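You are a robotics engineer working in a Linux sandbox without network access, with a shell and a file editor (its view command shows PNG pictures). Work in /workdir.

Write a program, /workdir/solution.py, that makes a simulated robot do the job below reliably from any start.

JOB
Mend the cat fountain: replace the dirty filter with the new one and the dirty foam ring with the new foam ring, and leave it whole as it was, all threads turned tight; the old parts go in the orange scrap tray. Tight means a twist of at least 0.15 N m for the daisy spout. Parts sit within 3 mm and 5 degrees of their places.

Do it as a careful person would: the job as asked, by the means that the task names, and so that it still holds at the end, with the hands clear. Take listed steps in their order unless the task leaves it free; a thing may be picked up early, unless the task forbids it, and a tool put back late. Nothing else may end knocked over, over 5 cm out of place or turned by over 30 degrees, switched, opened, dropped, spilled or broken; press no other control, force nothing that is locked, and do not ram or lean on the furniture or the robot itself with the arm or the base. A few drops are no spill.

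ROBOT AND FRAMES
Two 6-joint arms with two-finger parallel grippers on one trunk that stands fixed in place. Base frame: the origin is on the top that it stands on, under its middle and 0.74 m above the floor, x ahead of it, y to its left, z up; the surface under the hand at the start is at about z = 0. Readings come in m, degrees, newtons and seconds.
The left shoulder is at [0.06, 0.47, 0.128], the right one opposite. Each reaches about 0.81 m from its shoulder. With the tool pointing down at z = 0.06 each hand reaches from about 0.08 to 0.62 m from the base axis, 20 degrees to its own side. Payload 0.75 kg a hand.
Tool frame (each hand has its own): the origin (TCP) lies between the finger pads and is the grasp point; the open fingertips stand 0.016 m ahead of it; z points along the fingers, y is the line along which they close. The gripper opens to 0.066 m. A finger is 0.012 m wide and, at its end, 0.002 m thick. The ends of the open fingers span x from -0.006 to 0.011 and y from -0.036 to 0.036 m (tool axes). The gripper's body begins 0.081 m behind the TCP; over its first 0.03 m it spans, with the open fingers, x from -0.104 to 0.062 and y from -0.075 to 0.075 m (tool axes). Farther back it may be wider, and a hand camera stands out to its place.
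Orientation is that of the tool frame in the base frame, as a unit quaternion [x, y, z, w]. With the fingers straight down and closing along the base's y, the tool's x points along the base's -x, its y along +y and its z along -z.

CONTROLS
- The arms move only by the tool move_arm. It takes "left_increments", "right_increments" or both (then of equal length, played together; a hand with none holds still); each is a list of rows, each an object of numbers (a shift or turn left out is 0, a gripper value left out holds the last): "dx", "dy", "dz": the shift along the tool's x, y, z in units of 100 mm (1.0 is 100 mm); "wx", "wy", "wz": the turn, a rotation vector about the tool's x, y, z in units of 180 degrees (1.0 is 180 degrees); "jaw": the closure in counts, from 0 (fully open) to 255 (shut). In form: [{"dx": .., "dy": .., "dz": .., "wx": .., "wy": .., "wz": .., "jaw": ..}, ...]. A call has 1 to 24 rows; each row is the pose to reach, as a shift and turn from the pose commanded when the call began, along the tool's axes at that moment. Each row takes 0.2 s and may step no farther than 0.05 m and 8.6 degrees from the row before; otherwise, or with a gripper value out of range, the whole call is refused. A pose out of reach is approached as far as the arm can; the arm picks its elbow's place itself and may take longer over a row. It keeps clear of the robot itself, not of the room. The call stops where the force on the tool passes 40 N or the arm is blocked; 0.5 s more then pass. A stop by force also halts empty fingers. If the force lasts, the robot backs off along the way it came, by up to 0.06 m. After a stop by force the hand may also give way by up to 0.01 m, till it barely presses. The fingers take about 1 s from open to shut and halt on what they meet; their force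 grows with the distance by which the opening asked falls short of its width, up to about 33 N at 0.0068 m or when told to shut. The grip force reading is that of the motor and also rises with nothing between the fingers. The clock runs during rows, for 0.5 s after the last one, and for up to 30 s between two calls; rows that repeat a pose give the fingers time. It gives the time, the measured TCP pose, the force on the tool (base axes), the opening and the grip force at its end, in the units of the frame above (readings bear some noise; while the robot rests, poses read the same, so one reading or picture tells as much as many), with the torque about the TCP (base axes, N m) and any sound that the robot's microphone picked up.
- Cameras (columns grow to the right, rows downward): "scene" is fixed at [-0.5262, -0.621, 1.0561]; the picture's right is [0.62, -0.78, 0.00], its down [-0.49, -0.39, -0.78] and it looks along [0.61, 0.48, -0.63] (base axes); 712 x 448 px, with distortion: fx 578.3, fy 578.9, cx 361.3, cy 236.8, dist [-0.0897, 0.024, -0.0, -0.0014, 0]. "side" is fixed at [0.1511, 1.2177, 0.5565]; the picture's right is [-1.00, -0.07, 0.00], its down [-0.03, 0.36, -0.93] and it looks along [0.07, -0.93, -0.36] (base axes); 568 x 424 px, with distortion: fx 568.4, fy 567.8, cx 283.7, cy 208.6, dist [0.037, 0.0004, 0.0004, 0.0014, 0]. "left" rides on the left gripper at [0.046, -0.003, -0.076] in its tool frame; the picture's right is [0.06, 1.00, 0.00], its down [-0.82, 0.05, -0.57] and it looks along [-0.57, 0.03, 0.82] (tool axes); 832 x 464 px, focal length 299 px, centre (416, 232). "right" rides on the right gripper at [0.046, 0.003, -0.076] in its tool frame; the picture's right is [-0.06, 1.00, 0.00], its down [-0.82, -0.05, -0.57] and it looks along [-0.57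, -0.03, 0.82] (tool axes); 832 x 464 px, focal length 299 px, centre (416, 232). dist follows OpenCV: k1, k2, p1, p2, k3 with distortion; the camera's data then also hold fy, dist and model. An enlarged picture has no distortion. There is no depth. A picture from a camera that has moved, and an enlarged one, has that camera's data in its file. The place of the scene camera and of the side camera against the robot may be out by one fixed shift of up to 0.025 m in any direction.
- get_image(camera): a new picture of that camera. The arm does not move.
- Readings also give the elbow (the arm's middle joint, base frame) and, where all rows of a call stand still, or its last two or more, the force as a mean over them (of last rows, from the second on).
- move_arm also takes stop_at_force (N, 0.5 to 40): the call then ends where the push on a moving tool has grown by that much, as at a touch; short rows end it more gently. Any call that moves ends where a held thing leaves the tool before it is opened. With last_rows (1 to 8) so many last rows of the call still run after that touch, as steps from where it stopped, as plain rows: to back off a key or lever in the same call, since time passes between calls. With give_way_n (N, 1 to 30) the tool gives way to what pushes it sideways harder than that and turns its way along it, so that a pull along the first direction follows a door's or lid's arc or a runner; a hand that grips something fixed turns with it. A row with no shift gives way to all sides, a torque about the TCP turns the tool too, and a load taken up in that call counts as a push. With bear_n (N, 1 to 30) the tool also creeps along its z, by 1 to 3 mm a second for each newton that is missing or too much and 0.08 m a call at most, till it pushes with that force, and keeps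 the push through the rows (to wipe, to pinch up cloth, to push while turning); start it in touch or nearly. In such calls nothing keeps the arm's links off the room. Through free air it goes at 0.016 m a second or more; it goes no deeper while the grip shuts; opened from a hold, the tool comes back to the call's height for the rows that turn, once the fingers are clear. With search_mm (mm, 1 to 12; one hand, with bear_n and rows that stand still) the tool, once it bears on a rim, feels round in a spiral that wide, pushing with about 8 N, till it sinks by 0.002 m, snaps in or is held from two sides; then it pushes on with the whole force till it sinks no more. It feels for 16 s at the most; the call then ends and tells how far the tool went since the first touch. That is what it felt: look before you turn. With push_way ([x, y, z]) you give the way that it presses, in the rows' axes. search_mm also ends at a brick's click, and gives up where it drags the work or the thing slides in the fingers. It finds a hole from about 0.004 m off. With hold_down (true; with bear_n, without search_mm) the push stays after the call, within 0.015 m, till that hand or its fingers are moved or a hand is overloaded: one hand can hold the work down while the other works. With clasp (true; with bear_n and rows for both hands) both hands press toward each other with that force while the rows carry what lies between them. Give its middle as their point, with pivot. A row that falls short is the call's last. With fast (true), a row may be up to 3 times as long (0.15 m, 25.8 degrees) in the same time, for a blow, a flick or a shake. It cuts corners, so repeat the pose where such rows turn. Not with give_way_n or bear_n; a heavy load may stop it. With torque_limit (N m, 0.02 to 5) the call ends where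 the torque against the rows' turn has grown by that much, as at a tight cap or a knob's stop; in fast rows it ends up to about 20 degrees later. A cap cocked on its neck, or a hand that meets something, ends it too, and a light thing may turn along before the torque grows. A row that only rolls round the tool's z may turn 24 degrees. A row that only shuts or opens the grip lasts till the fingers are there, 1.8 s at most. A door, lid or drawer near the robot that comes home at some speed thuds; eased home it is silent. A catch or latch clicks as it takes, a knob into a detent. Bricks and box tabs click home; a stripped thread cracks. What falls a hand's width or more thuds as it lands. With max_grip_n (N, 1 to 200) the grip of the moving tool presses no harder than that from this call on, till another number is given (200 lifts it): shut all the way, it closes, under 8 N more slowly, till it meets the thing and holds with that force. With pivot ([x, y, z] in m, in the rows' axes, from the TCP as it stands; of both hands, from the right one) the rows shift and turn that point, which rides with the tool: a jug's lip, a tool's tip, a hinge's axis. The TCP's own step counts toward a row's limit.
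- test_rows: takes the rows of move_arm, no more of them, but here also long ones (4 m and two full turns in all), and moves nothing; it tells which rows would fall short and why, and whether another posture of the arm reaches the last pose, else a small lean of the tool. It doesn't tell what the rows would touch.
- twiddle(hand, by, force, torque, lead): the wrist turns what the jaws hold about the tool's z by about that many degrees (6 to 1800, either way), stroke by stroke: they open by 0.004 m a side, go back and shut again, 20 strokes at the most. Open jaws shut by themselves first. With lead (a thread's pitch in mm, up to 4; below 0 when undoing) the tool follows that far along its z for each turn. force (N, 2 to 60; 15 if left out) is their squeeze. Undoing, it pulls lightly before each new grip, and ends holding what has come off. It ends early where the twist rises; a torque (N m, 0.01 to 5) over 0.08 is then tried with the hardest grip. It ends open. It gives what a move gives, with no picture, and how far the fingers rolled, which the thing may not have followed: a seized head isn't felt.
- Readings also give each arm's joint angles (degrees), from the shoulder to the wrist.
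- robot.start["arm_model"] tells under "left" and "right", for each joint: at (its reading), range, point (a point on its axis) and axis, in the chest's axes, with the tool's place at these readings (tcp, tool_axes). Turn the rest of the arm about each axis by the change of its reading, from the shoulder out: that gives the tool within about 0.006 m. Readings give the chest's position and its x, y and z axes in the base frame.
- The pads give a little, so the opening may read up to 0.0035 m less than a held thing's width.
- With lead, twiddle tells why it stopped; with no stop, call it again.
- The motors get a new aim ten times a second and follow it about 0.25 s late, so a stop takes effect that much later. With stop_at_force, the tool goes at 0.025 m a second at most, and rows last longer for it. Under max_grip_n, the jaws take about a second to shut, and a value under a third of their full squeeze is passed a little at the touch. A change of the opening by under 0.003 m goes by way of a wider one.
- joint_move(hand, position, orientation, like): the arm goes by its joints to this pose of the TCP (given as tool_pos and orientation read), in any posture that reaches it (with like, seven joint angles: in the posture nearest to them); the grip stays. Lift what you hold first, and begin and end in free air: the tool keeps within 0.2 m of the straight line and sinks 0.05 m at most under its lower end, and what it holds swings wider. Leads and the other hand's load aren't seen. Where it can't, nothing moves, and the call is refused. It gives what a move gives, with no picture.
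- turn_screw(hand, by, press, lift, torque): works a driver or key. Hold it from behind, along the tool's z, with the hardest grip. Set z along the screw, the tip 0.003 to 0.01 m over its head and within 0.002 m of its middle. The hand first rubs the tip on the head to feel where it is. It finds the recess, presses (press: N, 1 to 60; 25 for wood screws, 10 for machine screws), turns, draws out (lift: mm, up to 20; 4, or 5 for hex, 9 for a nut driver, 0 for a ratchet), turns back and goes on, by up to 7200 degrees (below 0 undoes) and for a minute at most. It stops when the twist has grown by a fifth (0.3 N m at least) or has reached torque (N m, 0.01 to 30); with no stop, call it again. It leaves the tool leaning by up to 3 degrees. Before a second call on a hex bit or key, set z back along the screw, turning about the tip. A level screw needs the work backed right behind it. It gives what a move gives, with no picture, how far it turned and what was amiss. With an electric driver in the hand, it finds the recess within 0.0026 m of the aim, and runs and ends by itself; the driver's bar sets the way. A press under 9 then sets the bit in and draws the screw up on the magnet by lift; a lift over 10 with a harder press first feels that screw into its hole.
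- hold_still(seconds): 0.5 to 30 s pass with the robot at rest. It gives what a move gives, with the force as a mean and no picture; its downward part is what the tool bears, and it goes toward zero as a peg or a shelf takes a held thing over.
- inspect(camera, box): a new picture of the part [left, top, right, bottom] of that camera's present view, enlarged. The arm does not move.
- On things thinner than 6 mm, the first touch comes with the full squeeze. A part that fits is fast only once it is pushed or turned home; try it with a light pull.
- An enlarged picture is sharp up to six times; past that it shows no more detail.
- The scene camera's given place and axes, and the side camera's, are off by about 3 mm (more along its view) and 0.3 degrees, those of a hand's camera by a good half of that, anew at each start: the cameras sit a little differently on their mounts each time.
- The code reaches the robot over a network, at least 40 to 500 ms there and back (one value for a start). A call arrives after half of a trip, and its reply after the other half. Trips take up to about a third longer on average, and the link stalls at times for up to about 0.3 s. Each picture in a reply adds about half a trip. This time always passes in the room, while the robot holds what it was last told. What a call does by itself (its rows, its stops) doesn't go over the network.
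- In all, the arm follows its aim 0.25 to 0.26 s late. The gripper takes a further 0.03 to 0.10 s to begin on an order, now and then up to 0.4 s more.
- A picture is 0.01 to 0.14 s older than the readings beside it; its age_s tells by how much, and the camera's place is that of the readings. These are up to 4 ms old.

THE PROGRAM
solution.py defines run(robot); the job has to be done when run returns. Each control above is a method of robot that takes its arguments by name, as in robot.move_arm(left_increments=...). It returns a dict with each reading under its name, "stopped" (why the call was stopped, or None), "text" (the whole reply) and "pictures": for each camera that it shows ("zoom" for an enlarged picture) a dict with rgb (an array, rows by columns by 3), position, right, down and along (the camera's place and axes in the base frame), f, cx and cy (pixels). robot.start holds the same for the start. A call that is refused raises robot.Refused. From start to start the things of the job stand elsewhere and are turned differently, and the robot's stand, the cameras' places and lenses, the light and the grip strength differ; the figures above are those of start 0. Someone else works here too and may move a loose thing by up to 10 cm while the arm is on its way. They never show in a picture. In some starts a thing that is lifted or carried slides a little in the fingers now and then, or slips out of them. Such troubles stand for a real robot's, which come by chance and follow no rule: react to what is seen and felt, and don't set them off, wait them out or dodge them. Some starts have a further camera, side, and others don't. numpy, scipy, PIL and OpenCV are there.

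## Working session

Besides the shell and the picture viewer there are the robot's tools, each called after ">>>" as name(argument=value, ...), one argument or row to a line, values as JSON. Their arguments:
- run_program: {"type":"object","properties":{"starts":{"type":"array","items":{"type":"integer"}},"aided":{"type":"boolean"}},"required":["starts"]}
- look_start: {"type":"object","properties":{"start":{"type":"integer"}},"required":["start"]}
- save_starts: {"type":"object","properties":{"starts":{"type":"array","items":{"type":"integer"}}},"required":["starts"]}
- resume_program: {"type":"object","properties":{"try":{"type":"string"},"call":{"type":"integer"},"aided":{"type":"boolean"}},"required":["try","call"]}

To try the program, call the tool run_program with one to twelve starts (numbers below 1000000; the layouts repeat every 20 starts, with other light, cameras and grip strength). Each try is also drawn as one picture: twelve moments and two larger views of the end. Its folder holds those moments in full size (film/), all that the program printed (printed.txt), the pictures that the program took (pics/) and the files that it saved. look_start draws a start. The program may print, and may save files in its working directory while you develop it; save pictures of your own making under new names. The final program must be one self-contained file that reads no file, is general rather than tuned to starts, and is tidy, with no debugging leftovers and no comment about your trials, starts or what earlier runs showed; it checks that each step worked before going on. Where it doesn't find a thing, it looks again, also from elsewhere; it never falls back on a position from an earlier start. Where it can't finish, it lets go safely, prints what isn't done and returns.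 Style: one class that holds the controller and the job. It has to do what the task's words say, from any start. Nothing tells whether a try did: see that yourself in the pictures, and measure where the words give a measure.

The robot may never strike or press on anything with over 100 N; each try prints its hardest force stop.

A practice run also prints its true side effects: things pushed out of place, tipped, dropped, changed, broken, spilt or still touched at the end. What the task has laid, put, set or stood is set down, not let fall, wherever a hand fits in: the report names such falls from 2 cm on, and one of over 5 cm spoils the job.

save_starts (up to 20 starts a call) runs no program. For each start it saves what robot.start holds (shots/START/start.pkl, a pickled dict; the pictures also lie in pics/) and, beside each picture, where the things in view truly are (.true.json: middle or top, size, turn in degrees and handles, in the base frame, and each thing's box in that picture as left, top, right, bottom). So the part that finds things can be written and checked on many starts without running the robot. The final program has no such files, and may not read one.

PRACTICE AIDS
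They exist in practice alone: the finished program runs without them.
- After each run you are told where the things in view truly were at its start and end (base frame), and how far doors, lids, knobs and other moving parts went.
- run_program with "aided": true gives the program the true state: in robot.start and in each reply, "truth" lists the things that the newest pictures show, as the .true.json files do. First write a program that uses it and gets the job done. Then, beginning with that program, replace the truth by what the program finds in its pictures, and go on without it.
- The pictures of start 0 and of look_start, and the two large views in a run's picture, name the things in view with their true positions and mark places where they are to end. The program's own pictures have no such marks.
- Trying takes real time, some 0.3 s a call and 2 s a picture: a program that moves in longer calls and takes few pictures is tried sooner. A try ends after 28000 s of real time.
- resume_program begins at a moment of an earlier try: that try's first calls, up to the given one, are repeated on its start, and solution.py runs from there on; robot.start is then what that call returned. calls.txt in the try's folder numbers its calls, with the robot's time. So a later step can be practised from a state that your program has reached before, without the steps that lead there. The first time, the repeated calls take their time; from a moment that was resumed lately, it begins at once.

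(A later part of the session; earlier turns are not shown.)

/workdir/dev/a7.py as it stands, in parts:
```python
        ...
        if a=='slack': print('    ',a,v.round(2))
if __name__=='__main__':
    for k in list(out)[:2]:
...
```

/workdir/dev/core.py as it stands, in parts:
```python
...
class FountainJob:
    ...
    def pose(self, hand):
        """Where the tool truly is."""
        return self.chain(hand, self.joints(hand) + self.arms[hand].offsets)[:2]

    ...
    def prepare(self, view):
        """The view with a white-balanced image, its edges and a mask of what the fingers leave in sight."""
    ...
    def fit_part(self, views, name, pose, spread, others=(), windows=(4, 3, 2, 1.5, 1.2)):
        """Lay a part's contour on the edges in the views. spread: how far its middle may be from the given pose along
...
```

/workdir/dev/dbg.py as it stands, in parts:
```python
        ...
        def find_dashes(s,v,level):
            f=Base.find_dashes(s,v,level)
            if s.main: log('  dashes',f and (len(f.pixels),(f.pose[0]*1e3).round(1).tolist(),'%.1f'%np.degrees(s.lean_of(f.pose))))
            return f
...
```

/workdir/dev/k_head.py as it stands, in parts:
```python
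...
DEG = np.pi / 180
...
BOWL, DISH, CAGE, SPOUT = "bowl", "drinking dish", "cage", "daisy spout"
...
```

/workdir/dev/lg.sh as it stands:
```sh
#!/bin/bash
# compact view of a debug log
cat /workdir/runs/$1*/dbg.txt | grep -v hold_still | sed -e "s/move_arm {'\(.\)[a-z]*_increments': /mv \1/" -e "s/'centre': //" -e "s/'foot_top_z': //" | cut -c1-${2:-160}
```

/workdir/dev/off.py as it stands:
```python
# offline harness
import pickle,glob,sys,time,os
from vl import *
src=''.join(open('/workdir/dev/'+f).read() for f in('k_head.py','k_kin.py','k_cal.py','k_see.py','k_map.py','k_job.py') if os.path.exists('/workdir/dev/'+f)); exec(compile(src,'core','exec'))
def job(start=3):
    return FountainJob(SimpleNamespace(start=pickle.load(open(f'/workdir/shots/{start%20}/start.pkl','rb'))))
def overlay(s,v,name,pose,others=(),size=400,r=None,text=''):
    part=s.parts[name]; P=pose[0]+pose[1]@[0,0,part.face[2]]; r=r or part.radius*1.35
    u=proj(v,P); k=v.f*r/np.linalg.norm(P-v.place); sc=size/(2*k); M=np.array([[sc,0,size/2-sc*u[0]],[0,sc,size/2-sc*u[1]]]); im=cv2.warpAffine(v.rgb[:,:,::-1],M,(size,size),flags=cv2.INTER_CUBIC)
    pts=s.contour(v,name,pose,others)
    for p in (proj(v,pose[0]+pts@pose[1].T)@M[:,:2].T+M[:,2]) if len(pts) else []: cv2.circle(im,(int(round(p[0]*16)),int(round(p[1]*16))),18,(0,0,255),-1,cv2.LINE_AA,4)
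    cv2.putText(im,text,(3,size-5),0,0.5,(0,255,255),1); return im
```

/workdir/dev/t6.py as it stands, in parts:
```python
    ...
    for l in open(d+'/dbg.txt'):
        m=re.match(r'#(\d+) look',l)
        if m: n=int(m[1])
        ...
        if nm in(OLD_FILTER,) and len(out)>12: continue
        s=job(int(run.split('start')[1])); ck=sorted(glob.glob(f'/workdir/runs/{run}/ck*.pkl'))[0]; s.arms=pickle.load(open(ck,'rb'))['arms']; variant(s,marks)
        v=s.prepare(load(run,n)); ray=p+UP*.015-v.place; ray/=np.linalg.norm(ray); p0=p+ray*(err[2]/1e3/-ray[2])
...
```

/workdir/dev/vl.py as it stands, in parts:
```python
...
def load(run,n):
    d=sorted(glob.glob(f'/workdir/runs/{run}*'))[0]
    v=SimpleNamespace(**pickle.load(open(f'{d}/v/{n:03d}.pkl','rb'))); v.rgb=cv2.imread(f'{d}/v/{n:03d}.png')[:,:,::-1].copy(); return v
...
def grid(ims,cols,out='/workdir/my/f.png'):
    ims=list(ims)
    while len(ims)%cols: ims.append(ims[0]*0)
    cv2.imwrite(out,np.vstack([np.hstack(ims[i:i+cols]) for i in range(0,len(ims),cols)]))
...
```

View /workdir/runs/025_start115/film.png

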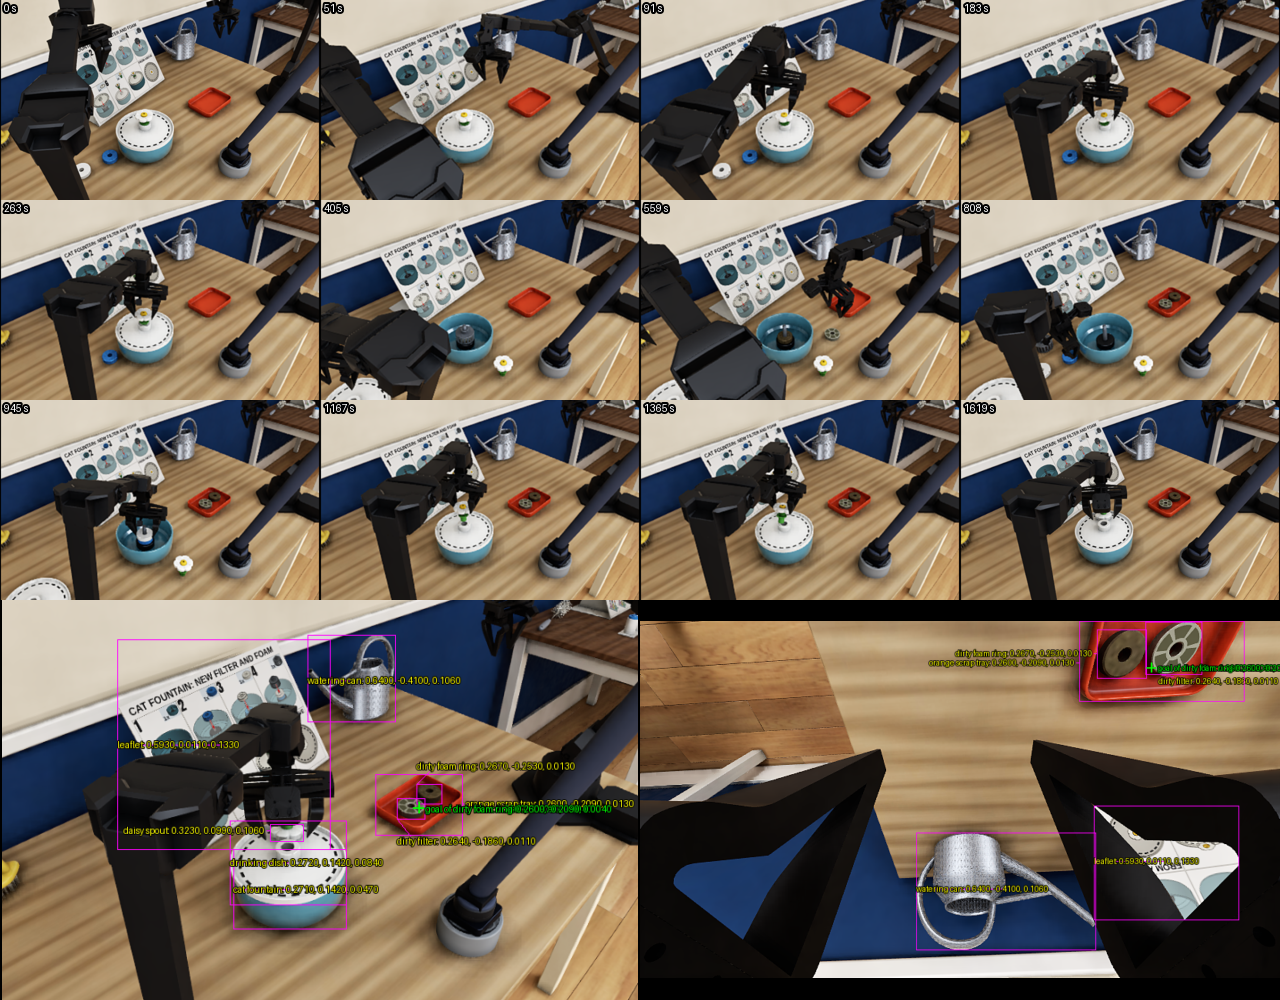

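```bash
cd /workdir/dev && cat ../runs/025_start115/dbg.txt | awk '/STEP 12/,0' | grep -E '^(@|>|  ~|  LOWER|  in_hand)' | grep -v 'see True bowl' | cut -c1-125 | head -60; ./lg.sh 025_start115 150 | awk '/^> screw/{p=1} p{print} /^#935 /{exit}' | sed -e 's/, /,/g' | head -40
```

```text
@ STEP 12 put on the daisy spout #678 t=1114 cpu=78 01:16
> pick left daisy spout t=1114
> approach left daisy spout t=1114
  ~ see True daisy spout [ 98.7 140.8  -1.6] lean 0.3 err [ 2.7  0.8 -1.6] true tilt 0 yaw -98.0
  ~ see True daisy spout [ 98.7 140.8  -2.6] lean 0.5 err [ 2.7  0.8 -2.6] true tilt 0 yaw -98.0
  ~ held daisy spout [ 97.9 139.7 122.4] lean 0.1 err [ 2.9 -0.3 -1.6] true tilt 1 yaw -98.0
  in_hand [-2.1  1.1 50.7] [-0.6  0. ]
> slip_on left t=1146
  ~ held daisy spout [274.9 142.8 120.6] lean 0.7 err [ 1.9  2.8 -1.4] true tilt 0 yaw 95.0
  in_hand [-2.   1.1 50.4] [-0.6 -0. ]
  LOWER 10.3
  ~ held daisy spout [273.8 144.2 120.9] lean 0.3 err [ 1.8  2.2 -1.1] true tilt 1 yaw 95.0
  in_hand [-1.9  1.1 50.2] [-0.6 -0. ]
  LOWER 10.3
  ~ held daisy spout [274.3 144.9 120.3] lean 0.1 err [ 2.3  1.9 -0.7] true tilt 1 yaw 95.0
  in_hand [-1.8  1.1 50.2] [-0.6 -0. ]
  LOWER 10.0
  ~ held daisy spout [273.8 144.3 120.2] lean 0.1 err [2.8 1.3 0.2] true tilt 4 yaw 95.0
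  in_hand [-1.6  1.1 50.5] [-0.6 -0. ]
  LOWER 9.7
  ~ held daisy spout [274.5 144.9 121.5] lean 0.4 err [ 2.5  0.9 -0.5] true tilt 4 yaw 95.0
  in_hand [-1.7  1.1 50.6] [-0.6 -0. ]
  LOWER 9.0
  ~ held daisy spout [274.4 142.7 121. ] lean 0.4 err [ 2.4 -0.3  1. ] true tilt 6 yaw 95.0
  in_hand [-1.4  1.2 50.6] [-0.5  0. ]
  LOWER 8.0
  ~ held daisy spout [274.4 143.5 121.3] lean 0.5 err [ 3.4 -0.5  0.3] true tilt 8 yaw 95.0
  in_hand [-1.2  1.2 50.5] [-0.5  0. ]
  LOWER 7.8
  ~ held daisy spout [276.1 144.1 118.8] lean 0.1 err [ 3.1 -1.9  1.8] true tilt 11 yaw 95.0
  in_hand [-0.8  1.1 50.5] [-0.5  0. ]
  LOWER 8.1
  ~ held daisy spout [274.5 143.9 119.5] lean 0.4 err [ 3.5 -2.1  2.5] true tilt 13 yaw 95.0
  in_hand [-0.5  1.1 50.4] [-0.5  0. ]
  LOWER 8.1
  ~ held daisy spout [274.8 144.1 118.4] lean 0.2 err [ 3.8 -2.9  2.4] true tilt 14 yaw 95.0
  in_hand [-0.5  1.2 50.7] [-0.5  0.1]
  LOWER 7.6
  ~ held daisy spout [274.9 144.5 123.8] lean 0.1 err [ 3.9 -2.5  2.8] true tilt 16 yaw 94.0
  in_hand [-0.3  1.2 50.8] [-0.5  0.1]
  LOWER 7.4
  ~ held daisy spout [275.1 144.9 122.8] lean 0.2 err [ 4.1 -3.1  2.8] true tilt 16 yaw 95.0
  in_hand [-0.4  1.2 50.9] [-0.4  0.1]
  LOWER 6.0
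  ~ held daisy spout [274.4 144.5 122.6] lean 0.5 err [ 4.4 -3.5  2.6] true tilt 18 yaw 94.0
  in_hand [-0.2  1.2 51.1] [-0.4  0.1]
  LOWER 3.9
> screw left t=1414
> tighten left t=1420
@ TROUBLE in screw #935 Trouble('the fingers missed the daisy spout')
@ RETRY
> pick left daisy spout t=1490
> approach left daisy spout t=1490
  ~ see True daisy spout [274.  143.1  82. ] lean 0.0 err [-49.   44.1  12. ] true tilt 168 yaw -30.0
> unscrew left t=1519
@ TROUBLE in unscrew #961 Trouble('the fingers missed the daisy spout')
@ RETRY
> pick left daisy spout t=1540
> approach left daisy spout t=1540
  ~ see True daisy spout [273.9 143.2  82. ] lean 0.0 err [-49.1  44.2  12. ] true tilt 168 yaw -30.0
> screw left t=1414
#889 t=1416 mv l1} p [273.8 137.8 146.8] tilt [ 0.5 -0.8] yaw -250 F [5.7,-7.7,10.0] Mz -0.02 gap 50.5 19.1 
#890 t=1420 mv l23,'torque_limit': 0.12} p [269.4 137.  145.5] tilt [-0.2 -0.9] yaw 40 F [1.0,-2.2,0.8] Mz -0.05 gap 50.2 19.0 {'stopped': 'stopped
> tighten left t=1420
#891 t=1421 mv l1} p [269.4 137.  145.4] tilt [-0.2 -0.9] yaw 39 F [-0.5,1.7,-1.8] Mz 0.05 gap 50.2 18.8 
#893 t=1423 mv l1} p [269.5 137.2 145.5] tilt [-0.2 -0.8] yaw 38 F [-1.7,2.5,-1.8] Mz 0.08 gap 50.2 18.4 
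#895 t=1425 mv l1} p [269.3 137.1 145.5] tilt [-0.2 -0.8] yaw 36 F [-1.2,1.1,-0.4] Mz 0.03 gap 50.2 18.6 
#897 t=1428 mv l1} p [269.3 137.1 145.6] tilt [-0.2 -0.9] yaw 35 F [-3.5,4.8,-2.4] Mz 0.03 gap 50.2 18.5 
#899 t=1430 mv l1} p [269.4 136.9 145.8] tilt [-0.2 -0.9] yaw 33 F [-0.3,-1.8,0.3] Mz 0.0 gap 50.2 18.0 
#901 t=1432 mv l1} p [269.5 137.  145.8] tilt [-0.1 -0.8] yaw 32 F [-1.1,1.6,-0.6] Mz 0.09 gap 50.2 18.6 
#903 t=1435 mv l1} p [269.4 137.  145.8] tilt [-0.1 -0.8] yaw 30 F [-0.5,-0.5,0.3] Mz 0.03 gap 50.2 18.8 
#905 t=1437 mv l1} p [269.3 137.  145.9] tilt [-0.2 -0.9] yaw 29 F [-2.3,5.4,-1.5] Mz 0.03 gap 50.2 18.8 
#907 t=1440 mv l1} p [269.5 136.9 145.9] tilt [-0.3 -0.7] yaw 27 F [0.8,-2.7,2.5] Mz 0.01 gap 50.2 18.7 
#909 t=1442 mv l1} p [269.2 136.8 145.9] tilt [-0.3 -0.8] yaw 26 F [-0.3,1.0,-1.4] Mz 0.11 gap 50.2 18.5 
#911 t=1444 mv l1} p [269.5 137.  145.9] tilt [-0.2 -0.8] yaw 24 F [0.0,-0.1,0.1] Mz 0.11 gap 50.2 18.4 
#913 t=1447 mv l1} p [269.3 137.  145.9] tilt [-0.1 -0.8] yaw 23 F [1.0,-0.1,1.9] Mz 0.0 gap 50.2 18.5 
#915 t=1449 mv l1} p [269.2 136.9 145.9] tilt [-0.2 -0.6] yaw 21 F [-3.5,5.2,-2.9] Mz 0.04 gap 50.2 18.6 
#917 t=1452 mv l1} p [269.2 136.7 146. ] tilt [-0.2 -0.7] yaw 20 F [1.2,-3.5,2.1] Mz -0.03 gap 50.2 18.5 
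#919 t=1454 mv l1} p [269.4 136.9 145.9] tilt [-0.2 -0.7] yaw 19 F [-0.5,1.7,-0.9] Mz 0.08 gap 50.2 18.2 
#921 t=1456 mv l1} p [269.5 136.7 145.8] tilt [-0.4 -1. ] yaw 18 F [-2.7,1.4,5.2] Mz -0.04 gap 50.2 18.6 
#922 t=1463 mv l23,'torque_limit': 0.12} p [269.9 135.5 143.8] tilt [-0.3 -1.2] yaw -142 F [0.2,0.5,3.4] Mz 0.04 gap 50.2 18.6 
#923 t=1464 mv l1} p [269.3 135.2 143.7] tilt [-0.5 -1.3] yaw -143 F [-3.0,3.1,2.0] Mz -0.01 gap 50.2 18.5 
#924 t=1467 mv l12,'torque_limit': 0.12} p [267.2 132.3 142.8] tilt [-1.  -1.8] yaw -220 F [-1.1,-2.4,5.6] Mz 0.08 gap 50.2 19.0 
#925 t=1468 mv l1} p [267.6 131.8 143.5] tilt [-1.  -1.8] yaw -220 F [-3.3,5.3,-5.1] Mz -0.01 gap 50.2 18.5 
#926 t=1470 mv l2,'max_grip_n': 200} p [268.  132.  143.8] tilt [-0.8 -1.7] yaw -220 F [0.5,1.1,-0.6] Mz -0.01 gap 65.8 0.1 
#927 t=1471 mv l1} p [268.4 131.8 144.6] tilt [-0.7 -1.8] yaw -220 F [-3.8,5.3,-5.1] Mz 0.0 gap 65.8 0.0 
#928 t=1474 mv l8} p [268.8 131.8 145.4] tilt [-0.8 -2. ] yaw -66 F [-0.9,2.4,-2.8] Mz 0.04 gap 65.8 0.0 
#929 t=1476 mv l8} p [268.7 131.7 145.7] tilt [-0.8 -2. ] yaw 89 F [1.7,-1.4,-0.7] Mz 0.02 gap 65.8 0.1 
#930 t=1477 mv l1} p [268.8 131.6 145.8] tilt [-0.7 -2. ] yaw -251 F [2.1,-1.1,-1.0] Mz 0.02 gap 65.8 0.2 
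#932 look left
  dashes (12,[274.2,143.4,63.8],'0.2')
#933 t=1482 mv l8} p [274.9 143.2 143.5] tilt [-0.2  0. ] yaw -251 F [3.3,-4.6,-0.8] Mz 0.0 gap 65.8 0.1 
#934 t=1485 mv l2,'max_grip_n': 20} p [275.  143.2 143.9] tilt [-0.2 -0.1] yaw -251 F [2.2,-5.3,0.2] Mz 0.06 gap 0.0 0.0 
#935 t=1488 mv l2,'max_grip_n': 200} p [275.4 143.5 143.9] tilt [-0.1 -0. ] yaw -251 F [-0.4,0.5,-0.2] Mz -0.01 gap 65.3 0.1 
```

```bash
cd /workdir/dev && cat > t7.py <<'E'
import re,glob,numpy as np
np.set_printoptions(precision=1,suppress=True,linewidth=200)
for d in sorted(glob.glob('/workdir/runs/02[25]_start*')):
    t=open(d+'/dbg.txt').read()
    if 'STEP 12' not in t: continue
    t=t[t.index('STEP 12'):]; t=t[:t.index('> screw')] if '> screw' in t else t
    print(d.split('/')[-1]); k=0; P=[]
    for l in t.split('\n'):
        m=re.match(r'#\d+ t=\d+ move_arm .* p \[(.*?)\] tilt \[(.*?)\] yaw (\S+) F \[(.*?)\]',l)
        if m: P.append((np.array(m[1].split(),float),np.array(m[2].split(),float),float(m[3]),np.array(m[4].split(','),float)))
        m=re.match(r'  ~ held daisy spout \[(.*?)\] lean (\S+) err \[(.*?)\] true tilt (\S+)',l)
        if m: eh=np.array(m[3].split(),float); tt=m[4]
        m=re.match(r'  in_hand \[(.*?)\] \[(.*?)\]',l)
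        if m: ih=np.array(m[1].split(),float)
        m=re.match(r'  ~ see True bowl \[(.*?)\] lean \S+ err \[(.*?)\]',l)
        if m: b=np.array(m[1].split(),float); eb=np.array(m[2].split(),float); P=[]
        m=re.match(r'  LOWER (\S+)',l)
        if m:
            k+=1
            if k>7: continue
            def foot(q):
                p,ti,yaw,F=q; a=np.radians(yaw); X=-np.array([np.cos(a),np.sin(a)]); Y=np.array([-np.sin(a),np.cos(a)])
                f=p[:2]+ih[0]*X+ih[1]*Y+ih[2]*np.radians(ti)-b[:2]; return np.array([f@X,f@Y]),X,Y
            q=min(P,key=lambda q:abs(q[0][2]-ih[2]-104.5)); f,X,Y=foot(q); e=(eh-eb)[:2]
            print('   LOWER',m[1],'foot@entry(tool xy)',f,'z %.1f'%(q[0][2]-ih[2]),'vis err',np.array([e@X,e@Y]),'tilt',tt,'in_hand',ih,'maxF %.0f'%max(q[3][2] for q in P))
E
python3 t7.py
```

```text
022_start1
   LOWER 10.2 foot@entry(tool xy) [0.7 0.6] z 105.0 vis err [-1.3 -0.1] tilt 1 in_hand [ 0.5 -0.7 52.7] maxF 12
   LOWER 10.3 foot@entry(tool xy) [0.1 0. ] z 105.6 vis err [-0.8 -0.1] tilt 1 in_hand [ 0.5 -0.7 52.5] maxF 13
   LOWER -1.7 foot@entry(tool xy) [-0.3 -1.4] z 103.0 vis err [-0.7 -0.5] tilt 1 in_hand [ 0.6 -0.7 52.5] maxF 17
022_start14
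   LOWER -2.0 foot@entry(tool xy) [-0.9  0.7] z 105.7 vis err [-0.5  1.4] tilt 0 in_hand [-1.2  0.6 51.1] maxF 18
022_start19
   LOWER 11.5 foot@entry(tool xy) [ 1.2 -0.1] z 105.1 vis err [-1.9  0.2] tilt 1 in_hand [ 0.1  0.8 53.5] maxF 17
   LOWER 10.9 foot@entry(tool xy) [ 0.6 -0.2] z 102.9 vis err [-1.4  0.3] tilt 1 in_hand [ 0.   0.7 53.5] maxF 18
   LOWER 11.2 foot@entry(tool xy) [1.1 1.2] z 103.8 vis err [-1.9 -0.1] tilt 1 in_hand [-0.   0.7 53.5] maxF 20
   LOWER 11.4 foot@entry(tool xy) [ 1.3 -0.3] z 104.0 vis err [-0.4 -0.2] tilt 1 in_hand [ 0.   0.7 53.5] maxF 14
   LOWER 10.7 foot@entry(tool xy) [ 0.2 -1.7] z 103.9 vis err [-0.6 -0.1] tilt 1 in_hand [-0.   0.7 53.5] maxF 17
   LOWER -3.0 foot@entry(tool xy) [-0.8 -0.9] z 104.4 vis err [-0.7 -0.4] tilt 2 in_hand [-0.   0.7 53.5] maxF 14
022_start4
   LOWER -2.4 foot@entry(tool xy) [ 0.6 -0. ] z 104.8 vis err [-2.6 -0.1] tilt 1 in_hand [ 0.7 -0.8 53.1] maxF 16
025_start100
   LOWER -2.8 foot@entry(tool xy) [1.3 0.1] z 105.1 vis err [-1.4  0.8] tilt 0 in_hand [ 0.2 -0.1 51.2] maxF 22
025_start105
   LOWER -2.6 foot@entry(tool xy) [-0.4  0.2] z 103.9 vis err [0.1 0.4] tilt 1 in_hand [-1.4  0.9 51. ] maxF 18
025_start106
   LOWER 9.8 foot@entry(tool xy) [ 1.4 -0. ] z 106.4 vis err [-1.2 -0. ] tilt 1 in_hand [-0.3  0.  53. ] maxF 14
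   LOWER 11.2 foot@entry(tool xy) [-0.2 -0.5] z 104.5 vis err [-0.9  0.7] tilt 1 in_hand [-0.3  0.  52.8] maxF 15
   LOWER 10.0 foot@entry(tool xy) [ 0.4 -2.8] z 103.5 vis err [-1.3  0.7] tilt 1 in_hand [-0.4  0.  52.8] maxF 18
   LOWER -4.0 foot@entry(tool xy) [-1.  -0.7] z 101.7 vis err [-1.1  0.7] tilt 1 in_hand [-0.3  0.  52.7] maxF 17
025_start107
   LOWER -2.8 foot@entry(tool xy) [0.5 0.9] z 102.9 vis err [-1.8  1. ] tilt 1 in_hand [ 0.4  1.  51.8] maxF 16
025_start110
   LOWER 10.7 foot@entry(tool xy) [-3.7  0.9] z 104.6 vis err [-1.1 -0.2] tilt 0 in_hand [ 0.1  0.9 51.3] maxF 11
   LOWER 10.5 foot@entry(tool xy) [1.2 0.3] z 102.9 vis err [-1.   0.4] tilt 1 in_hand [ 0.2  1.  51.1] maxF 23
   LOWER 19.9 foot@entry(tool xy) [1.6 1.7] z 104.4 vis err [-1.3 -0. ] tilt 0 in_hand [ 0.   1.  51.1] maxF 19
   LOWER 11.0 foot@entry(tool xy) [ 2.6 -0.9] z 105.9 vis err [-0.9 -0.4] tilt 0 in_hand [ 0.1  1.  51. ] maxF 14
   LOWER 10.6 foot@entry(tool xy) [-0.6 -2.8] z 103.8 vis err [-1.6  0.1] tilt 1 in_hand [ 0.1  1.  51. ] maxF 12
   LOWER -2.9 foot@entry(tool xy) [-0.6  0.6] z 104.6 vis err [-1.1 -0.5] tilt 0 in_hand [ 0.1  1.  51. ] maxF 17
025_start111
   LOWER -2.7 foot@entry(tool xy) [ 1.  -0.8] z 105.5 vis err [-1.2 -0.3] tilt 2 in_hand [-0.3  0.7 52.1] maxF 13
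025_start112
   LOWER 10.1 foot@entry(tool xy) [-0.  -0.7] z 104.5 vis err [-1.   0.4] tilt 0 in_hand [ 1.  -1.2 53.2] maxF 15
   LOWER 10.2 foot@entry(tool xy) [-0.4  0.6] z 103.7 vis err [-0.7  0.6] tilt 1 in_hand [ 1.  -1.2 53.1] maxF 17
   LOWER 9.9 foot@entry(tool xy) [ 0.6 -1.6] z 106.0 vis err [-1.1 -0.4] tilt 1 in_hand [ 1.  -1.2 53.1] maxF 15
   LOWER -3.1 foot@entry(tool xy) [-1.5 -1.3] z 106.1 vis err [-1.1 -0.3] tilt 1 in_hand [ 1.  -1.2 52.9] maxF 18
025_start115
   LOWER 10.3 foot@entry(tool xy) [ 1.8 -0.1] z 105.1 vis err [-1.8  0.7] tilt 0 in_hand [-2.   1.1 50.4] maxF 19
   LOWER 10.3 foot@entry(tool xy) [-0.8 -0.4] z 105.1 vis err [-1.1  1.1] tilt 1 in_hand [-1.9  1.1 50.2] maxF 12
   LOWER 10.0 foot@entry(tool xy) [ 0.5 -1.4] z 102.5 vis err [-0.9  0.5] tilt 1 in_hand [-1.8  1.1 50.2] maxF 19
   LOWER 9.7 foot@entry(tool xy) [-1. -2.] z 105.6 vis err [-0.   0.3] tilt 4 in_hand [-1.6  1.1 50.5] maxF 11
   LOWER 9.0 foot@entry(tool xy) [-2.3  1.8] z 103.0 vis err [0.2 0.8] tilt 4 in_hand [-1.7  1.1 50.6] maxF 13
   LOWER 8.0 foot@entry(tool xy) [-0.2  1.5] z 106.3 vis err [1.1 1.3] tilt 6 in_hand [-1.4  1.2 50.6] maxF 13
   LOWER 7.8 foot@entry(tool xy) [2.  0.3] z 105.8 vis err [1.7 0.3] tilt 8 in_hand [-1.2  1.2 50.5] maxF 14
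025_start118
   LOWER 10.9 foot@entry(tool xy) [ 0.1 -0.1] z 105.7 vis err [ 0.  -0.5] tilt 2 in_hand [-0.8 -0.4 53.7] maxF 17
   LOWER -3.0 foot@entry(tool xy) [-1.  -0.4] z 104.2 vis err [0.7 0. ] tilt 3 in_hand [-0.6 -0.4 53.8] maxF 18
```

```bash
cd /workdir/dev && for s in 110 115 106; do echo == $s; cat ../runs/025_start$s/dbg.txt | awk '/STEP 12/,/> screw/' | awk '/see True bowl/{n++} n>=2 && n<=3' | grep -E '^#.*move_arm|LOWER|see True' | sed -e "s/move_arm {'\(.\)[a-z]*_increments': /\1/" -e 's/, /,/g' -e 's/gap.*//' -e 's/t=[0-9]* //' -e 's/yaw [-0-9]* //' | cut -c1-90 | head -30; done
```

```text
== 110
  ~ see True bowl [324.8 -33.9   0. ] lean 0.0 err [2.8 0.1 0. ] true tilt 0 yaw -96.0
#687 r8} p [326.8 -31.6 167. ] tilt [-0.2 -0.1] F [8.1,13.9,4.6] Mz -0.01 
#688 r8} p [322.7 -34.  165.1] tilt [-0.3 -0.5] F [-4.9,-8.6,-6.6] Mz 0.01 
#689 r8} p [323.4 -32.4 168.9] tilt [-0.2 -0.3] F [0.2,2.4,-2.3] Mz -0.01 
#690 r8} p [324.8 -34.  164.1] tilt [-0.5 -0.4] F [-3.8,-5.4,-6.4] Mz 0.05 
#691 r1} p [324.9 -33.5 164.4] tilt [-0.4 -0.4] F [7.0,10.0,-0.9] Mz 0.01 
#692 r1} p [325.5 -34.5 160.6] tilt [-0.3 -0.1] F [11.2,20.5,4.0] Mz -0.03 
#693 r1} p [325.4 -32.3 154. ] tilt [-0.4 -0.4] F [-6.7,-13.2,-1.1] Mz 0.0 
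#694 r1} p [325.2 -31.9 154. ] tilt [-0.6 -0.2] F [7.8,13.5,1.2] Mz -0.01 
#695 r1} p [324.8 -33.1 153.8] tilt [0.  0.3] F [10.4,19.3,5.2] Mz -0.07 
#696 r1} p [324.6 -33.3 153.7] tilt [0.  0.4] F [-3.8,-7.4,7.2] Mz 0.02 
#697 r1} p [324.4 -33.3 153.6] tilt [0.2 0.5] F [7.0,9.8,23.4] Mz 0.0 
#698 r1} p [323.3 -35.1 153.7] tilt [0.2 0.3] F [5.6,9.7,-0.2] Mz -0.01 
  LOWER 10.5
#699 r2} p [323.  -35.3 163.3] tilt [-0.4 -0.2] F [-10.0,-18.0,-6.0] Mz 0.05 
#700 r1} p [323.5 -34.8 170.8] tilt [-0.1 -0.3] F [-10.2,-17.6,-7.1] Mz 0.02 
  ~ see True bowl [324.9 -34.    0. ] lean 0.0 err [2.9 0.  0. ] true tilt 0 yaw -96.0
#703 r8} p [325.5 -32.2 166.3] tilt [-0.  -0.2] F [2.7,6.7,1.2] Mz 0.0 
#704 r8} p [326.2 -34.4 164.1] tilt [-0.6 -0.8] F [-0.5,0.2,-3.4] Mz 0.01 
#705 r8} p [325.7 -33.5 170.1] tilt [-0.2  0.2] F [-5.6,-11.8,-6.6] Mz 0.05 
#706 r8} p [327.9 -33.2 163.7] tilt [-0.3 -0.6] F [7.5,14.3,2.4] Mz 0.02 
#707 r1} p [327.3 -33.7 163.9] tilt [-0.3 -0.2] F [9.7,17.5,3.1] Mz -0.09 
#708 r1} p [326.  -32.7 158.8] tilt [-0.2 -0.3] F [1.1,1.7,4.6] Mz 0.02 
#709 r1} p [326.8 -33.  155.5] tilt [-0.3 -0.5] F [0.5,0.8,4.4] Mz 0.0 
#710 r1} p [327.7 -32.5 153.7] tilt [-0.4 -0.4] F [1.1,4.4,9.6] Mz -0.03 
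#711 r1} p [327.8 -32.  153.7] tilt [-0.   0.1] F [10.7,18.0,5.2] Mz -0.03 
#712 r1} p [328.  -31.7 153.6] tilt [0.2 0.2] F [4.0,7.4,18.7] Mz -0.02 
#713 r1} p [328.9 -30.5 163. ] tilt [0.5 0.7] F [-2.9,-3.6,-1.4] Mz -0.06 
  LOWER 19.9
#714 r2} p [323.1 -32.4 164.2] tilt [-0.3 -0.4] F [3.1,3.0,-5.1] Mz 0.01 
== 115
  ~ see True bowl [273.2 143.5   0. ] lean 0.0 err [3.2 1.5 0. ] true tilt 0 yaw -143.0
#719 l8} p [274.  142.1 162.9] tilt [-0.5  0.8] F [1.6,-3.8,-1.5] Mz 0.02 
#720 l8} p [275.7 141.3 167.6] tilt [-0.2  0.4] F [5.4,-9.3,1.0] Mz 0.0 
#721 l8} p [275.2 142.1 166.7] tilt [-0.1  0.5] F [1.0,-1.4,-0.8] Mz -0.02 
#722 l1} p [274.8 142.3 165. ] tilt [-0.2  0.6] F [1.7,-1.6,5.2] Mz -0.02 
#723 l1} p [274.8 142.5 162.3] tilt [-0.1  0.5] F [0.2,-1.8,5.0] Mz -0.03 
#724 l1} p [275.4 141.6 159.5] tilt [0.  0.5] F [0.8,-1.9,5.2] Mz 0.03 
#725 l1} p [275.  142.5 155.3] tilt [0.  0.5] F [0.9,-0.8,4.9] Mz 0.01 
#726 l1} p [275.2 141.9 152.6] tilt [0.  0.4] F [1.3,-0.6,6.5] Mz -0.03 
#727 l1} p [275.3 141.9 152.5] tilt [-0.3  0.2] F [-0.4,0.0,11.6] Mz 0.01 
#728 l1} p [275.4 141.8 152.5] tilt [-0.3  0.2] F [1.1,-3.8,-0.1] Mz 0.02 
  LOWER 10.3
#729 l2} p [274.8 142.6 160.2] tilt [-0.2  0.3] F [1.5,-0.4,-8.8] Mz 0.02 
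#730 l2} p [274.8 141.9 168. ] tilt [0.  0.7] F [0.7,0.9,-7.8] Mz -0.03 
  ~ see True bowl [273.1 143.2   0. ] lean 0.0 err [3.1 1.2 0. ] true tilt 0 yaw -143.0
#733 l8} p [276.8 141.4 164.1] tilt [-0.3  0.7] F [1.0,-2.1,-0.9] Mz 0.01 
#734 l1} p [276.9 141.6 161.3] tilt [-0.2  0.7] F [1.7,-1.3,5.3] Mz 0.0 
#735 l1} p [276.9 141.5 158.8] tilt [-0.3  0.4] F [0.9,-1.7,5.2] Mz 0.0 
#736 l1} p [277.3 141.1 157.3] tilt [-0.1  0.3] F [0.9,-0.1,5.1] Mz 0.04 
#737 l1} p [276.5 141.2 152.6] tilt [-0.2  0.9] F [2.9,-2.0,9.8] Mz -0.04 
#738 l1} p [276.4 141.5 152.7] tilt [-0.2  0.4] F [6.1,-10.3,4.1] Mz -0.01 
#739 l1} p [276.5 140.5 152.2] tilt [ 0.2 -0.1] F [1.5,-3.4,18.7] Mz -0.02 
#740 l1} p [276.4 139.8 152.2] tilt [ 0.4 -0.1] F [1.3,-0.3,-1.0] Mz -0.01 
  LOWER 10.0
#741 l2} p [275.3 141.  161.9] tilt [0.1 0.2] F [1.4,-1.7,-7.8] Mz 0.05 
#742 l1} p [274.1 141.3 169.7] tilt [-0.1  0.7] F [0.6,-1.8,-7.1] Mz -0.08 
== 106
  ~ see True bowl [198.6  28.4   0. ] lean 0.0 err [ 3.6 -1.6  0. ] true tilt 0 yaw -34.0
#667 l8} p [197.2  27.  171. ] tilt [-0.   0.1] F [-0.8,-1.5,-1.7] Mz 0.0 
#668 l8} p [199.6  28.  167. ] tilt [0.1 0.2] F [2.3,-7.1,-0.4] Mz -0.03 
#669 l8} p [198.   27.9 167.2] tilt [-0.1  0.5] F [-0.5,-0.4,-4.2] Mz -0.02 
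#670 l8} p [199.2  27.6 170.1] tilt [0.1 0.3] F [2.7,-9.4,1.0] Mz 0.0 
#671 l1} p [199.2  28.  165.3] tilt [0.1 0.3] F [0.0,-5.0,5.1] Mz 0.01 
#672 l1} p [199.4  28.  164.8] tilt [0.1 0.3] F [0.7,-1.7,4.7] Mz 0.0 
#673 l1} p [199.   27.5 162. ] tilt [0.  0.4] F [-1.7,8.4,-1.0] Mz -0.02 
#674 l1} p [199.2  27.2 163. ] tilt [ 0.1 -0. ] F [4.4,-19.1,2.7] Mz 0.08 
#675 l1} p [199.1  28.3 157.3] tilt [-0.   0.1] F [-0.1,-2.0,5.4] Mz -0.02 
#676 l1} p [199.2  27.5 154.8] tilt [-0.   0.1] F [1.9,-5.9,15.1] Mz -0.01 
#677 l1} p [199.3  27.7 156. ] tilt [0.1 0.2] F [-1.4,6.7,-6.4] Mz -0.02 
  LOWER 11.2
#678 l2} p [199.2  26.7 166.6] tilt [0.1 0. ] F [0.6,-1.1,-7.3] Mz 0.04 
#679 l1} p [197.8  28.  174.1] tilt [ 0.1 -0.2] F [-0.6,0.0,-5.7] Mz -0.07 
  ~ see True bowl [198.7  28.2   0. ] lean 0.0 err [ 3.7 -1.8  0. ] true tilt 0 yaw -34.0
#682 l8} p [198.9  26.5 168.3] tilt [0.1 0.2] F [0.4,-2.3,-1.7] Mz 0.0 
#683 l8} p [201.8  27.8 167.4] tilt [-0.1  0.2] F [0.5,0.4,-3.3] Mz -0.02 
#684 l8} p [199.6  28.9 169.7] tilt [0.  0.7] F [2.2,-9.5,1.1] Mz 0.03 
#685 l8} p [202.2  26.8 168.9] tilt [0.1 0.2] F [0.2,-1.9,-2.5] Mz 0.03 
#686 l1} p [202.3  26.  167.1] tilt [0.1 0. ] F [0.1,-1.3,2.6] Mz -0.03 
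#687 l1} p [201.6  26.3 165.6] tilt [0.1 0. ] F [3.6,-14.5,-0.4] Mz -0.04 
#688 l1} p [201.6  27.6 156.3] tilt [-0.   0.1] F [0.8,-3.4,4.6] Mz -0.01 
#689 l1} p [201.1  27.9 156.2] tilt [-0.1  0.4] F [-4.1,14.1,-5.0] Mz 0.03 
#690 l1} p [201.2  27.3 156.2] tilt [0.1 0.2] F [-0.4,-1.7,4.4] Mz 0.06 
#691 l1} p [200.9  26.7 154.8] tilt [-0.   0.1] F [-0.5,-1.0,8.4] Mz 0.07 
#692 l1} p [200.6  26.8 154.6] tilt [ 0.2 -0.1] F [1.7,-7.8,18.0] Mz 0.11 
#693 l1} p [200.5  26.6 154.7] tilt [ 0.2 -0.1] F [0.7,-3.9,-3.0] Mz -0.06 
  LOWER 10.0
#694 l2} p [197.2  27.1 164.8] tilt [-0. -0.] F [1.5,-1.0,-6.5] Mz -0.04 
```

```bash
cd /workdir/dev && cat > t8.py <<'E'
from off import *
import re
def held(run,name=SPOUT,after='STEP 12'):
    t=open(f'/workdir/runs/{run}/dbg.txt').read(); t=t[t.index(after):]; out=[]
    for l in t.split('\n'):
        m=re.match(r'#(\d+) look',l)
        if m: n=int(m[1])
        m=re.match(r'  ~ held (.*?) \[(.*?)\] lean (\S+) err \[(.*?)\] true tilt (\S+)',l)
        if m and m[1]==name: out.append((n,np.array(m[2].split(),float)/1e3,m[5]))
    return out
def setup(run):
    s=job(int(run.split('start')[1])); ck=sorted(glob.glob(f'/workdir/runs/{run}/ck*.pkl'))[0]; s.arms=pickle.load(open(ck,'rb'))['arms']; return s
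if __name__=='__main__':
    run='025_start115'; s=setup(run); ims=[]
    for k,(n,p,tt) in enumerate(held(run)):
        v=s.prepare(load(run,n)); f=s.fit_part([v],SPOUT,(p,np.eye(3)),[.002,.002,.002,8*DEG],[]); ax=v.tool.T@f.pose[1][:,2]
        print(n,tt,'%.2f'%f.support,f.count,np.degrees(ax[:2]).round(1),(v.tool.T@(f.pose[0]+f.pose[1]@[0,0,.054]-v.tcp)*1e3).round(1))
        if k in(0,1,8,13): ims.append(overlay(s,v,SPOUT,f.pose,size=700,r=0.036,text=f'{n} {tt}'))
    grid(ims,2)
E
python3 t8.py
```

```text
697 1 0.87 51 [ 0.2 -0.1] [-2.6  1.1 -3.5]
702 0 0.83 48 [-0.1 -0.4] [-2.5  1.1 -3.6]
718 1 0.83 49 [ 0.5 -0.4] [-2.5  1.1 -3.7]
732 1 0.82 50 [0.8 0.3] [-2.4  1.1 -3.8]
744 4 0.81 51 [2.5 0.3] [-2.1  1.1 -4.1]
759 4 0.82 51 [2.7 0.4] [-2.   1.1 -4.2]
774 6 0.78 52 [3.4 0.1] [-1.7  1.2 -4.1]
789 8 0.76 53 [3.7 0.3] [-1.6  1.2 -4.1]
802 11 0.80 52 [5.  0.3] [-1.2  1.2 -4.1]
816 13 0.80 52 [6.9 0.7] [-0.9  1.2 -4.2]
832 14 0.78 53 [8.3 0.4] [-0.8  1.2 -4.3]
846 16 0.79 54 [9.2 0.6] [-0.5  1.2 -4.4]
861 16 0.77 54 [9.3 0.7] [-0.6  1.2 -4.3]
878 18 0.79 55 [12.2  0.6] [-0.1  1.1 -4.6]
```

View /workdir/my/f.png

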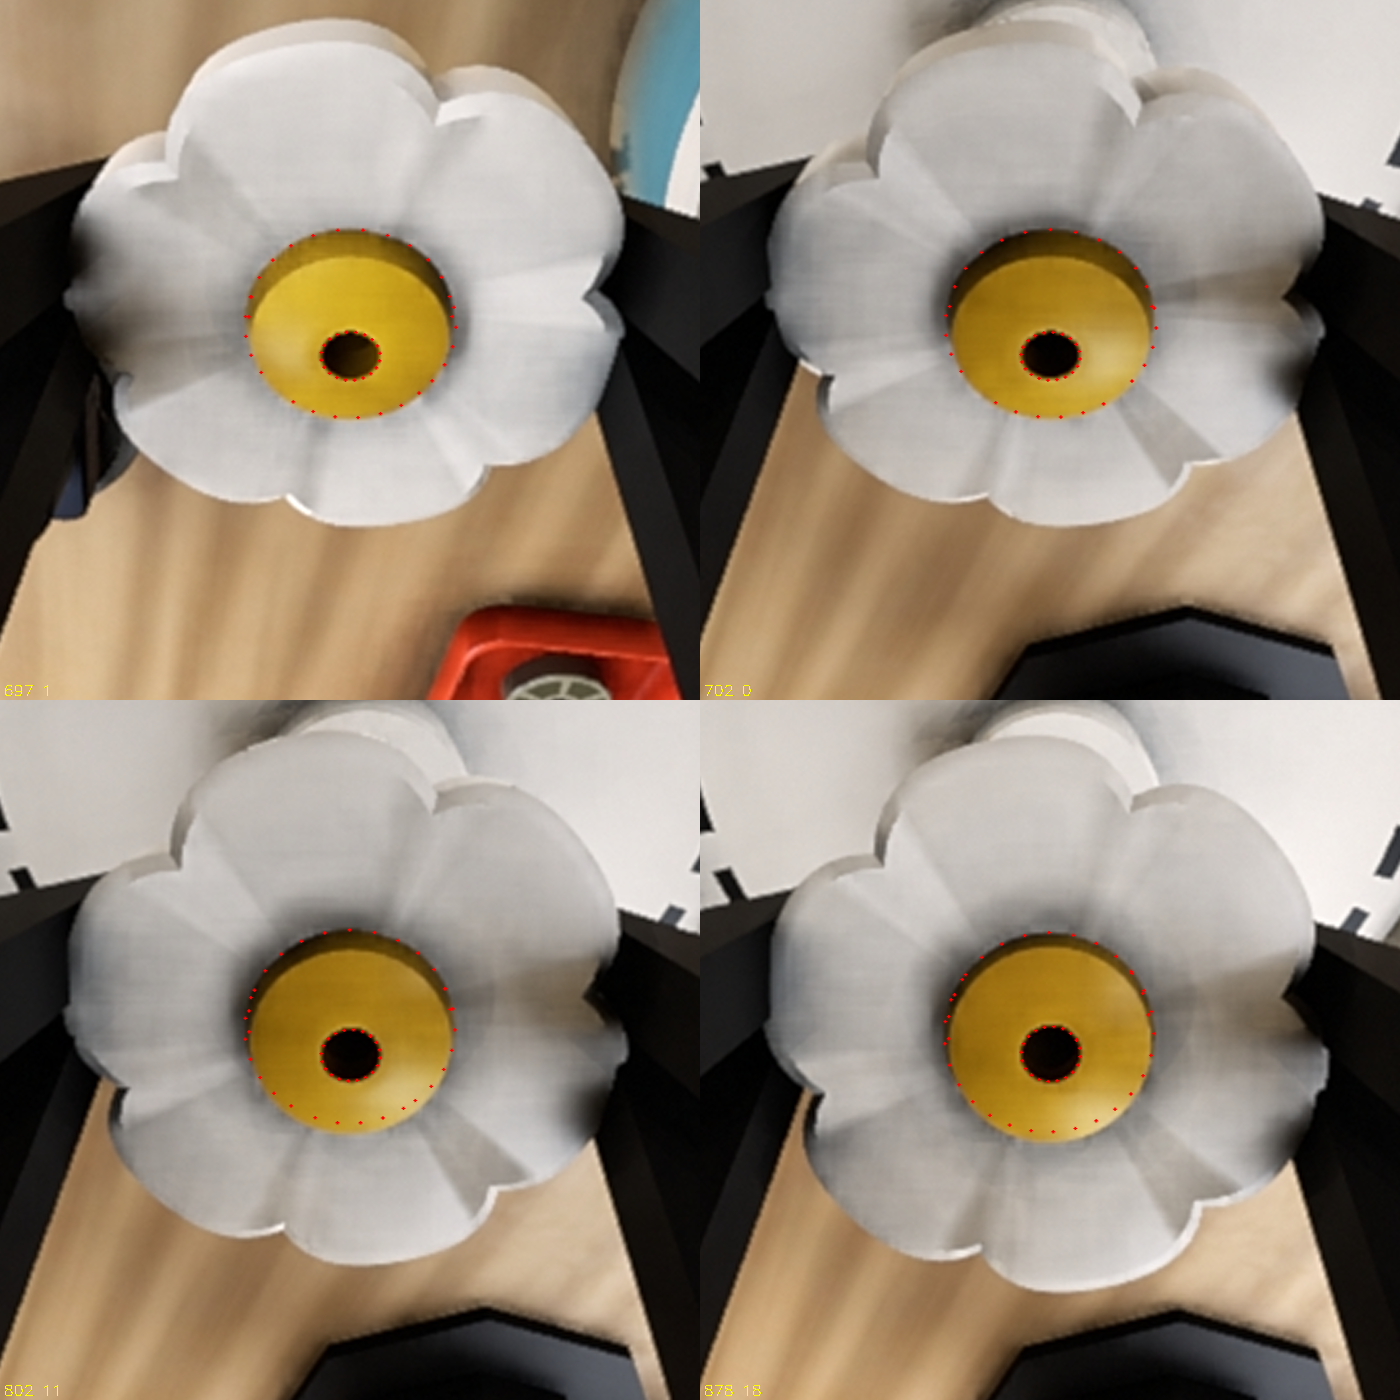

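```bash
cd /workdir/dev && cat > t9.py <<'E'
from t8 import *
def looks(run,a,b):
    t=open(f'/workdir/runs/{run}/dbg.txt').read(); t=t[t.index(a):]; t=t[:t.index(b)]
    return [(int(m[1]),np.array(m[2].split(','),float)/1e3) for m in re.finditer(r'#(\d+) look \w+\n  dashes \(\d+, \[(.*?)\]',t)]
runs=[d.split('/')[-1] for d in sorted(glob.glob('/workdir/runs/025_start*'))]
cases=[]
for run in runs:
    s=setup(run); L=looks(run,'> unscrew','> set_down')[:3]; out=[]
    for k,(n,p) in enumerate(L):
        v=s.prepare(load(run,n)); d=s.find_dashes(v,np.r_[p[:2],.064]); z=.082+k*.00275
        foot=d.pose[0]+d.pose[1]@[0,0,z-.064]
        f=s.fit_part([v],SPOUT,(foot,d.pose[1]),[.002,.002,.002,8*DEG],[],windows=(4,3,2,1.5,1.2,1.2,1.2)); ax=v.tool.T@(f.pose[1][:,2]-d.pose[1][:,2])
        top=v.tool.T@(f.pose[0]+f.pose[1]@[0,0,.054]-foot-d.pose[1]@[0,0,.054])*1e3
        out.append('%.2f tilt %s top %s'%(f.support,np.degrees(ax[:2]).round(1),top.round(1))); cases.append((run,n,(foot,d.pose[1])))
    print(run[9:],' | '.join(out))
pickle.dump(cases,open('spout_cases.pkl','wb'))
E
python3 t9.py
```

```text
100 0.88 tilt [0.3 0.1] top [-1.1  0.3  1.1] | 0.87 tilt [0.4 0. ] top [-1.   0.1  1.1] | 0.89 tilt [ 0.4 -0.1] top [-1.  -0.2  1.2]Traceback (most recent call last):
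  File "/workdir/dev/t9.py", line 11, in <module>
    foot=d.pose[0]+d.pose[1]@[0,0,z-.064]
         ^^^^^^
AttributeError: 'NoneType' object has no attribute 'pose'
```

```bash
cd /workdir/dev && sed -i 's/; z=.082+k\*.00275/; z=.082+k*.00275\n        if d is None: continue/' t9.py && sed -i "s#ck=sorted(glob.glob(f'/workdir/runs/{run}/ck\*.pkl'))\[0\]#ck=min(glob.glob(f'/workdir/runs/{run}/ck*.pkl'),key=lambda f:int(f.split('ck')[-1][:-4]))#" t8.py && python3 t9.py; grep -A1 -m3 -E '^#[0-9]+ look' <(awk '/> unscrew/,0' ../runs/025_start105/dbg.txt); ls ../runs/025_start10*/v | head -3
```

```text
100 0.88 tilt [0.3 0.1] top [-1.1  0.3  1.1] | 0.87 tilt [0.4 0. ] top [-1.   0.1  1.1] | 0.89 tilt [ 0.4 -0.1] top [-1.  -0.2  1.2]
105 0.87 tilt [-0.   0.1] top [-1.2  0.4  1.1] | 0.86 tilt [-0.2  0.1] top [-1.3  0.2  1.2]
106 0.87 tilt [0.1 0.3] top [-1.2  0.5  1.1] | 0.86 tilt [-0.2  0. ] top [-1.1  0.1  1.1] | 0.88 tilt [0.2 0.3] top [-1.2  0.7  1.3]
107 0.86 tilt [-0.1 -0.1] top [-1.2  0.3  1. ] | 0.86 tilt [-0.1  0.1] top [-1.2  0.3  1.2] | 0.84 tilt [ 0.2 -0.1] top [-1.2  0.3  1. ]
108 0.83 tilt [-0.4 -0.3] top [-1.2  0.3  1.2] | 0.83 tilt [-0.7 -0.5] top [-1.4 -0.1  1.3] | 0.83 tilt [-0.6 -0.4] top [-1.3 -0.5  1.3]
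110 0.82 tilt [-0.6  0.2] top [-1.3 -0.1  1.2] | 0.82 tilt [-0.9  0.6] top [-1.3 -0.   1.1] | 0.84 tilt [-1.   0.1] top [-1.5 -0.   1.3]
111 0.84 tilt [-0.4  0.2] top [-1.2  0.   1.1] | 0.83 tilt [-0.8 -0.1] top [-1.3  0.2  1.1] | 0.83 tilt [-0.4 -0.1] top [-1.3  0.1  1.1]
112 0.86 tilt [-0.6 -0.1] top [-1.3  0.2  1.1] | 0.85 tilt [ 0.2 -0.1] top [-1.3 -0.2  1. ] | 0.84 tilt [-0.3  0.2] top [-1.2  0.5  1.1]
115 0.81 tilt [-0.6 -0. ] top [-1.3  0.4  1.1] | 0.80 tilt [-0.6  0. ] top [-1.3  0.4  1.1] | 0.78 tilt [-1.  0.] top [-1.   0.8  1. ]
116 0.80 tilt [-1.  0.] top [-1.3  0.4  1. ] | 0.82 tilt [-0.7 -0.2] top [-1.4  0.4  1.2] | 0.83 tilt [-0.7 -0.4] top [-1.3  0.3  1.2]
117 0.75 tilt [-1.5 -0.3] top [-1.3  0.4  1.2] | 0.76 tilt [-1.3 -0.6] top [-1.4  0.3  1.1] | 0.76 tilt [-1.4 -0.1] top [-1.3  0.3  1.3]
118 0.88 tilt [0.7 0.3] top [-1.2  0.4  1. ] | 0.90 tilt [0.9 0.2] top [-1.1 -0.2  1.1] | 0.89 tilt [1.  0.1] top [-0.8  0.7  1. ]
#93 look left
  dashes (7, [292.3, 166.8, 64.1], '0.4')
--
#107 look left
  dashes (6, [292.1, 167.7, 63.9], '0.4')
--
#121 look left
  dashes (7, [292.0, 168.2, 64.0], '0.3')
../runs/025_start100/v:
004.pkl
004.png
```

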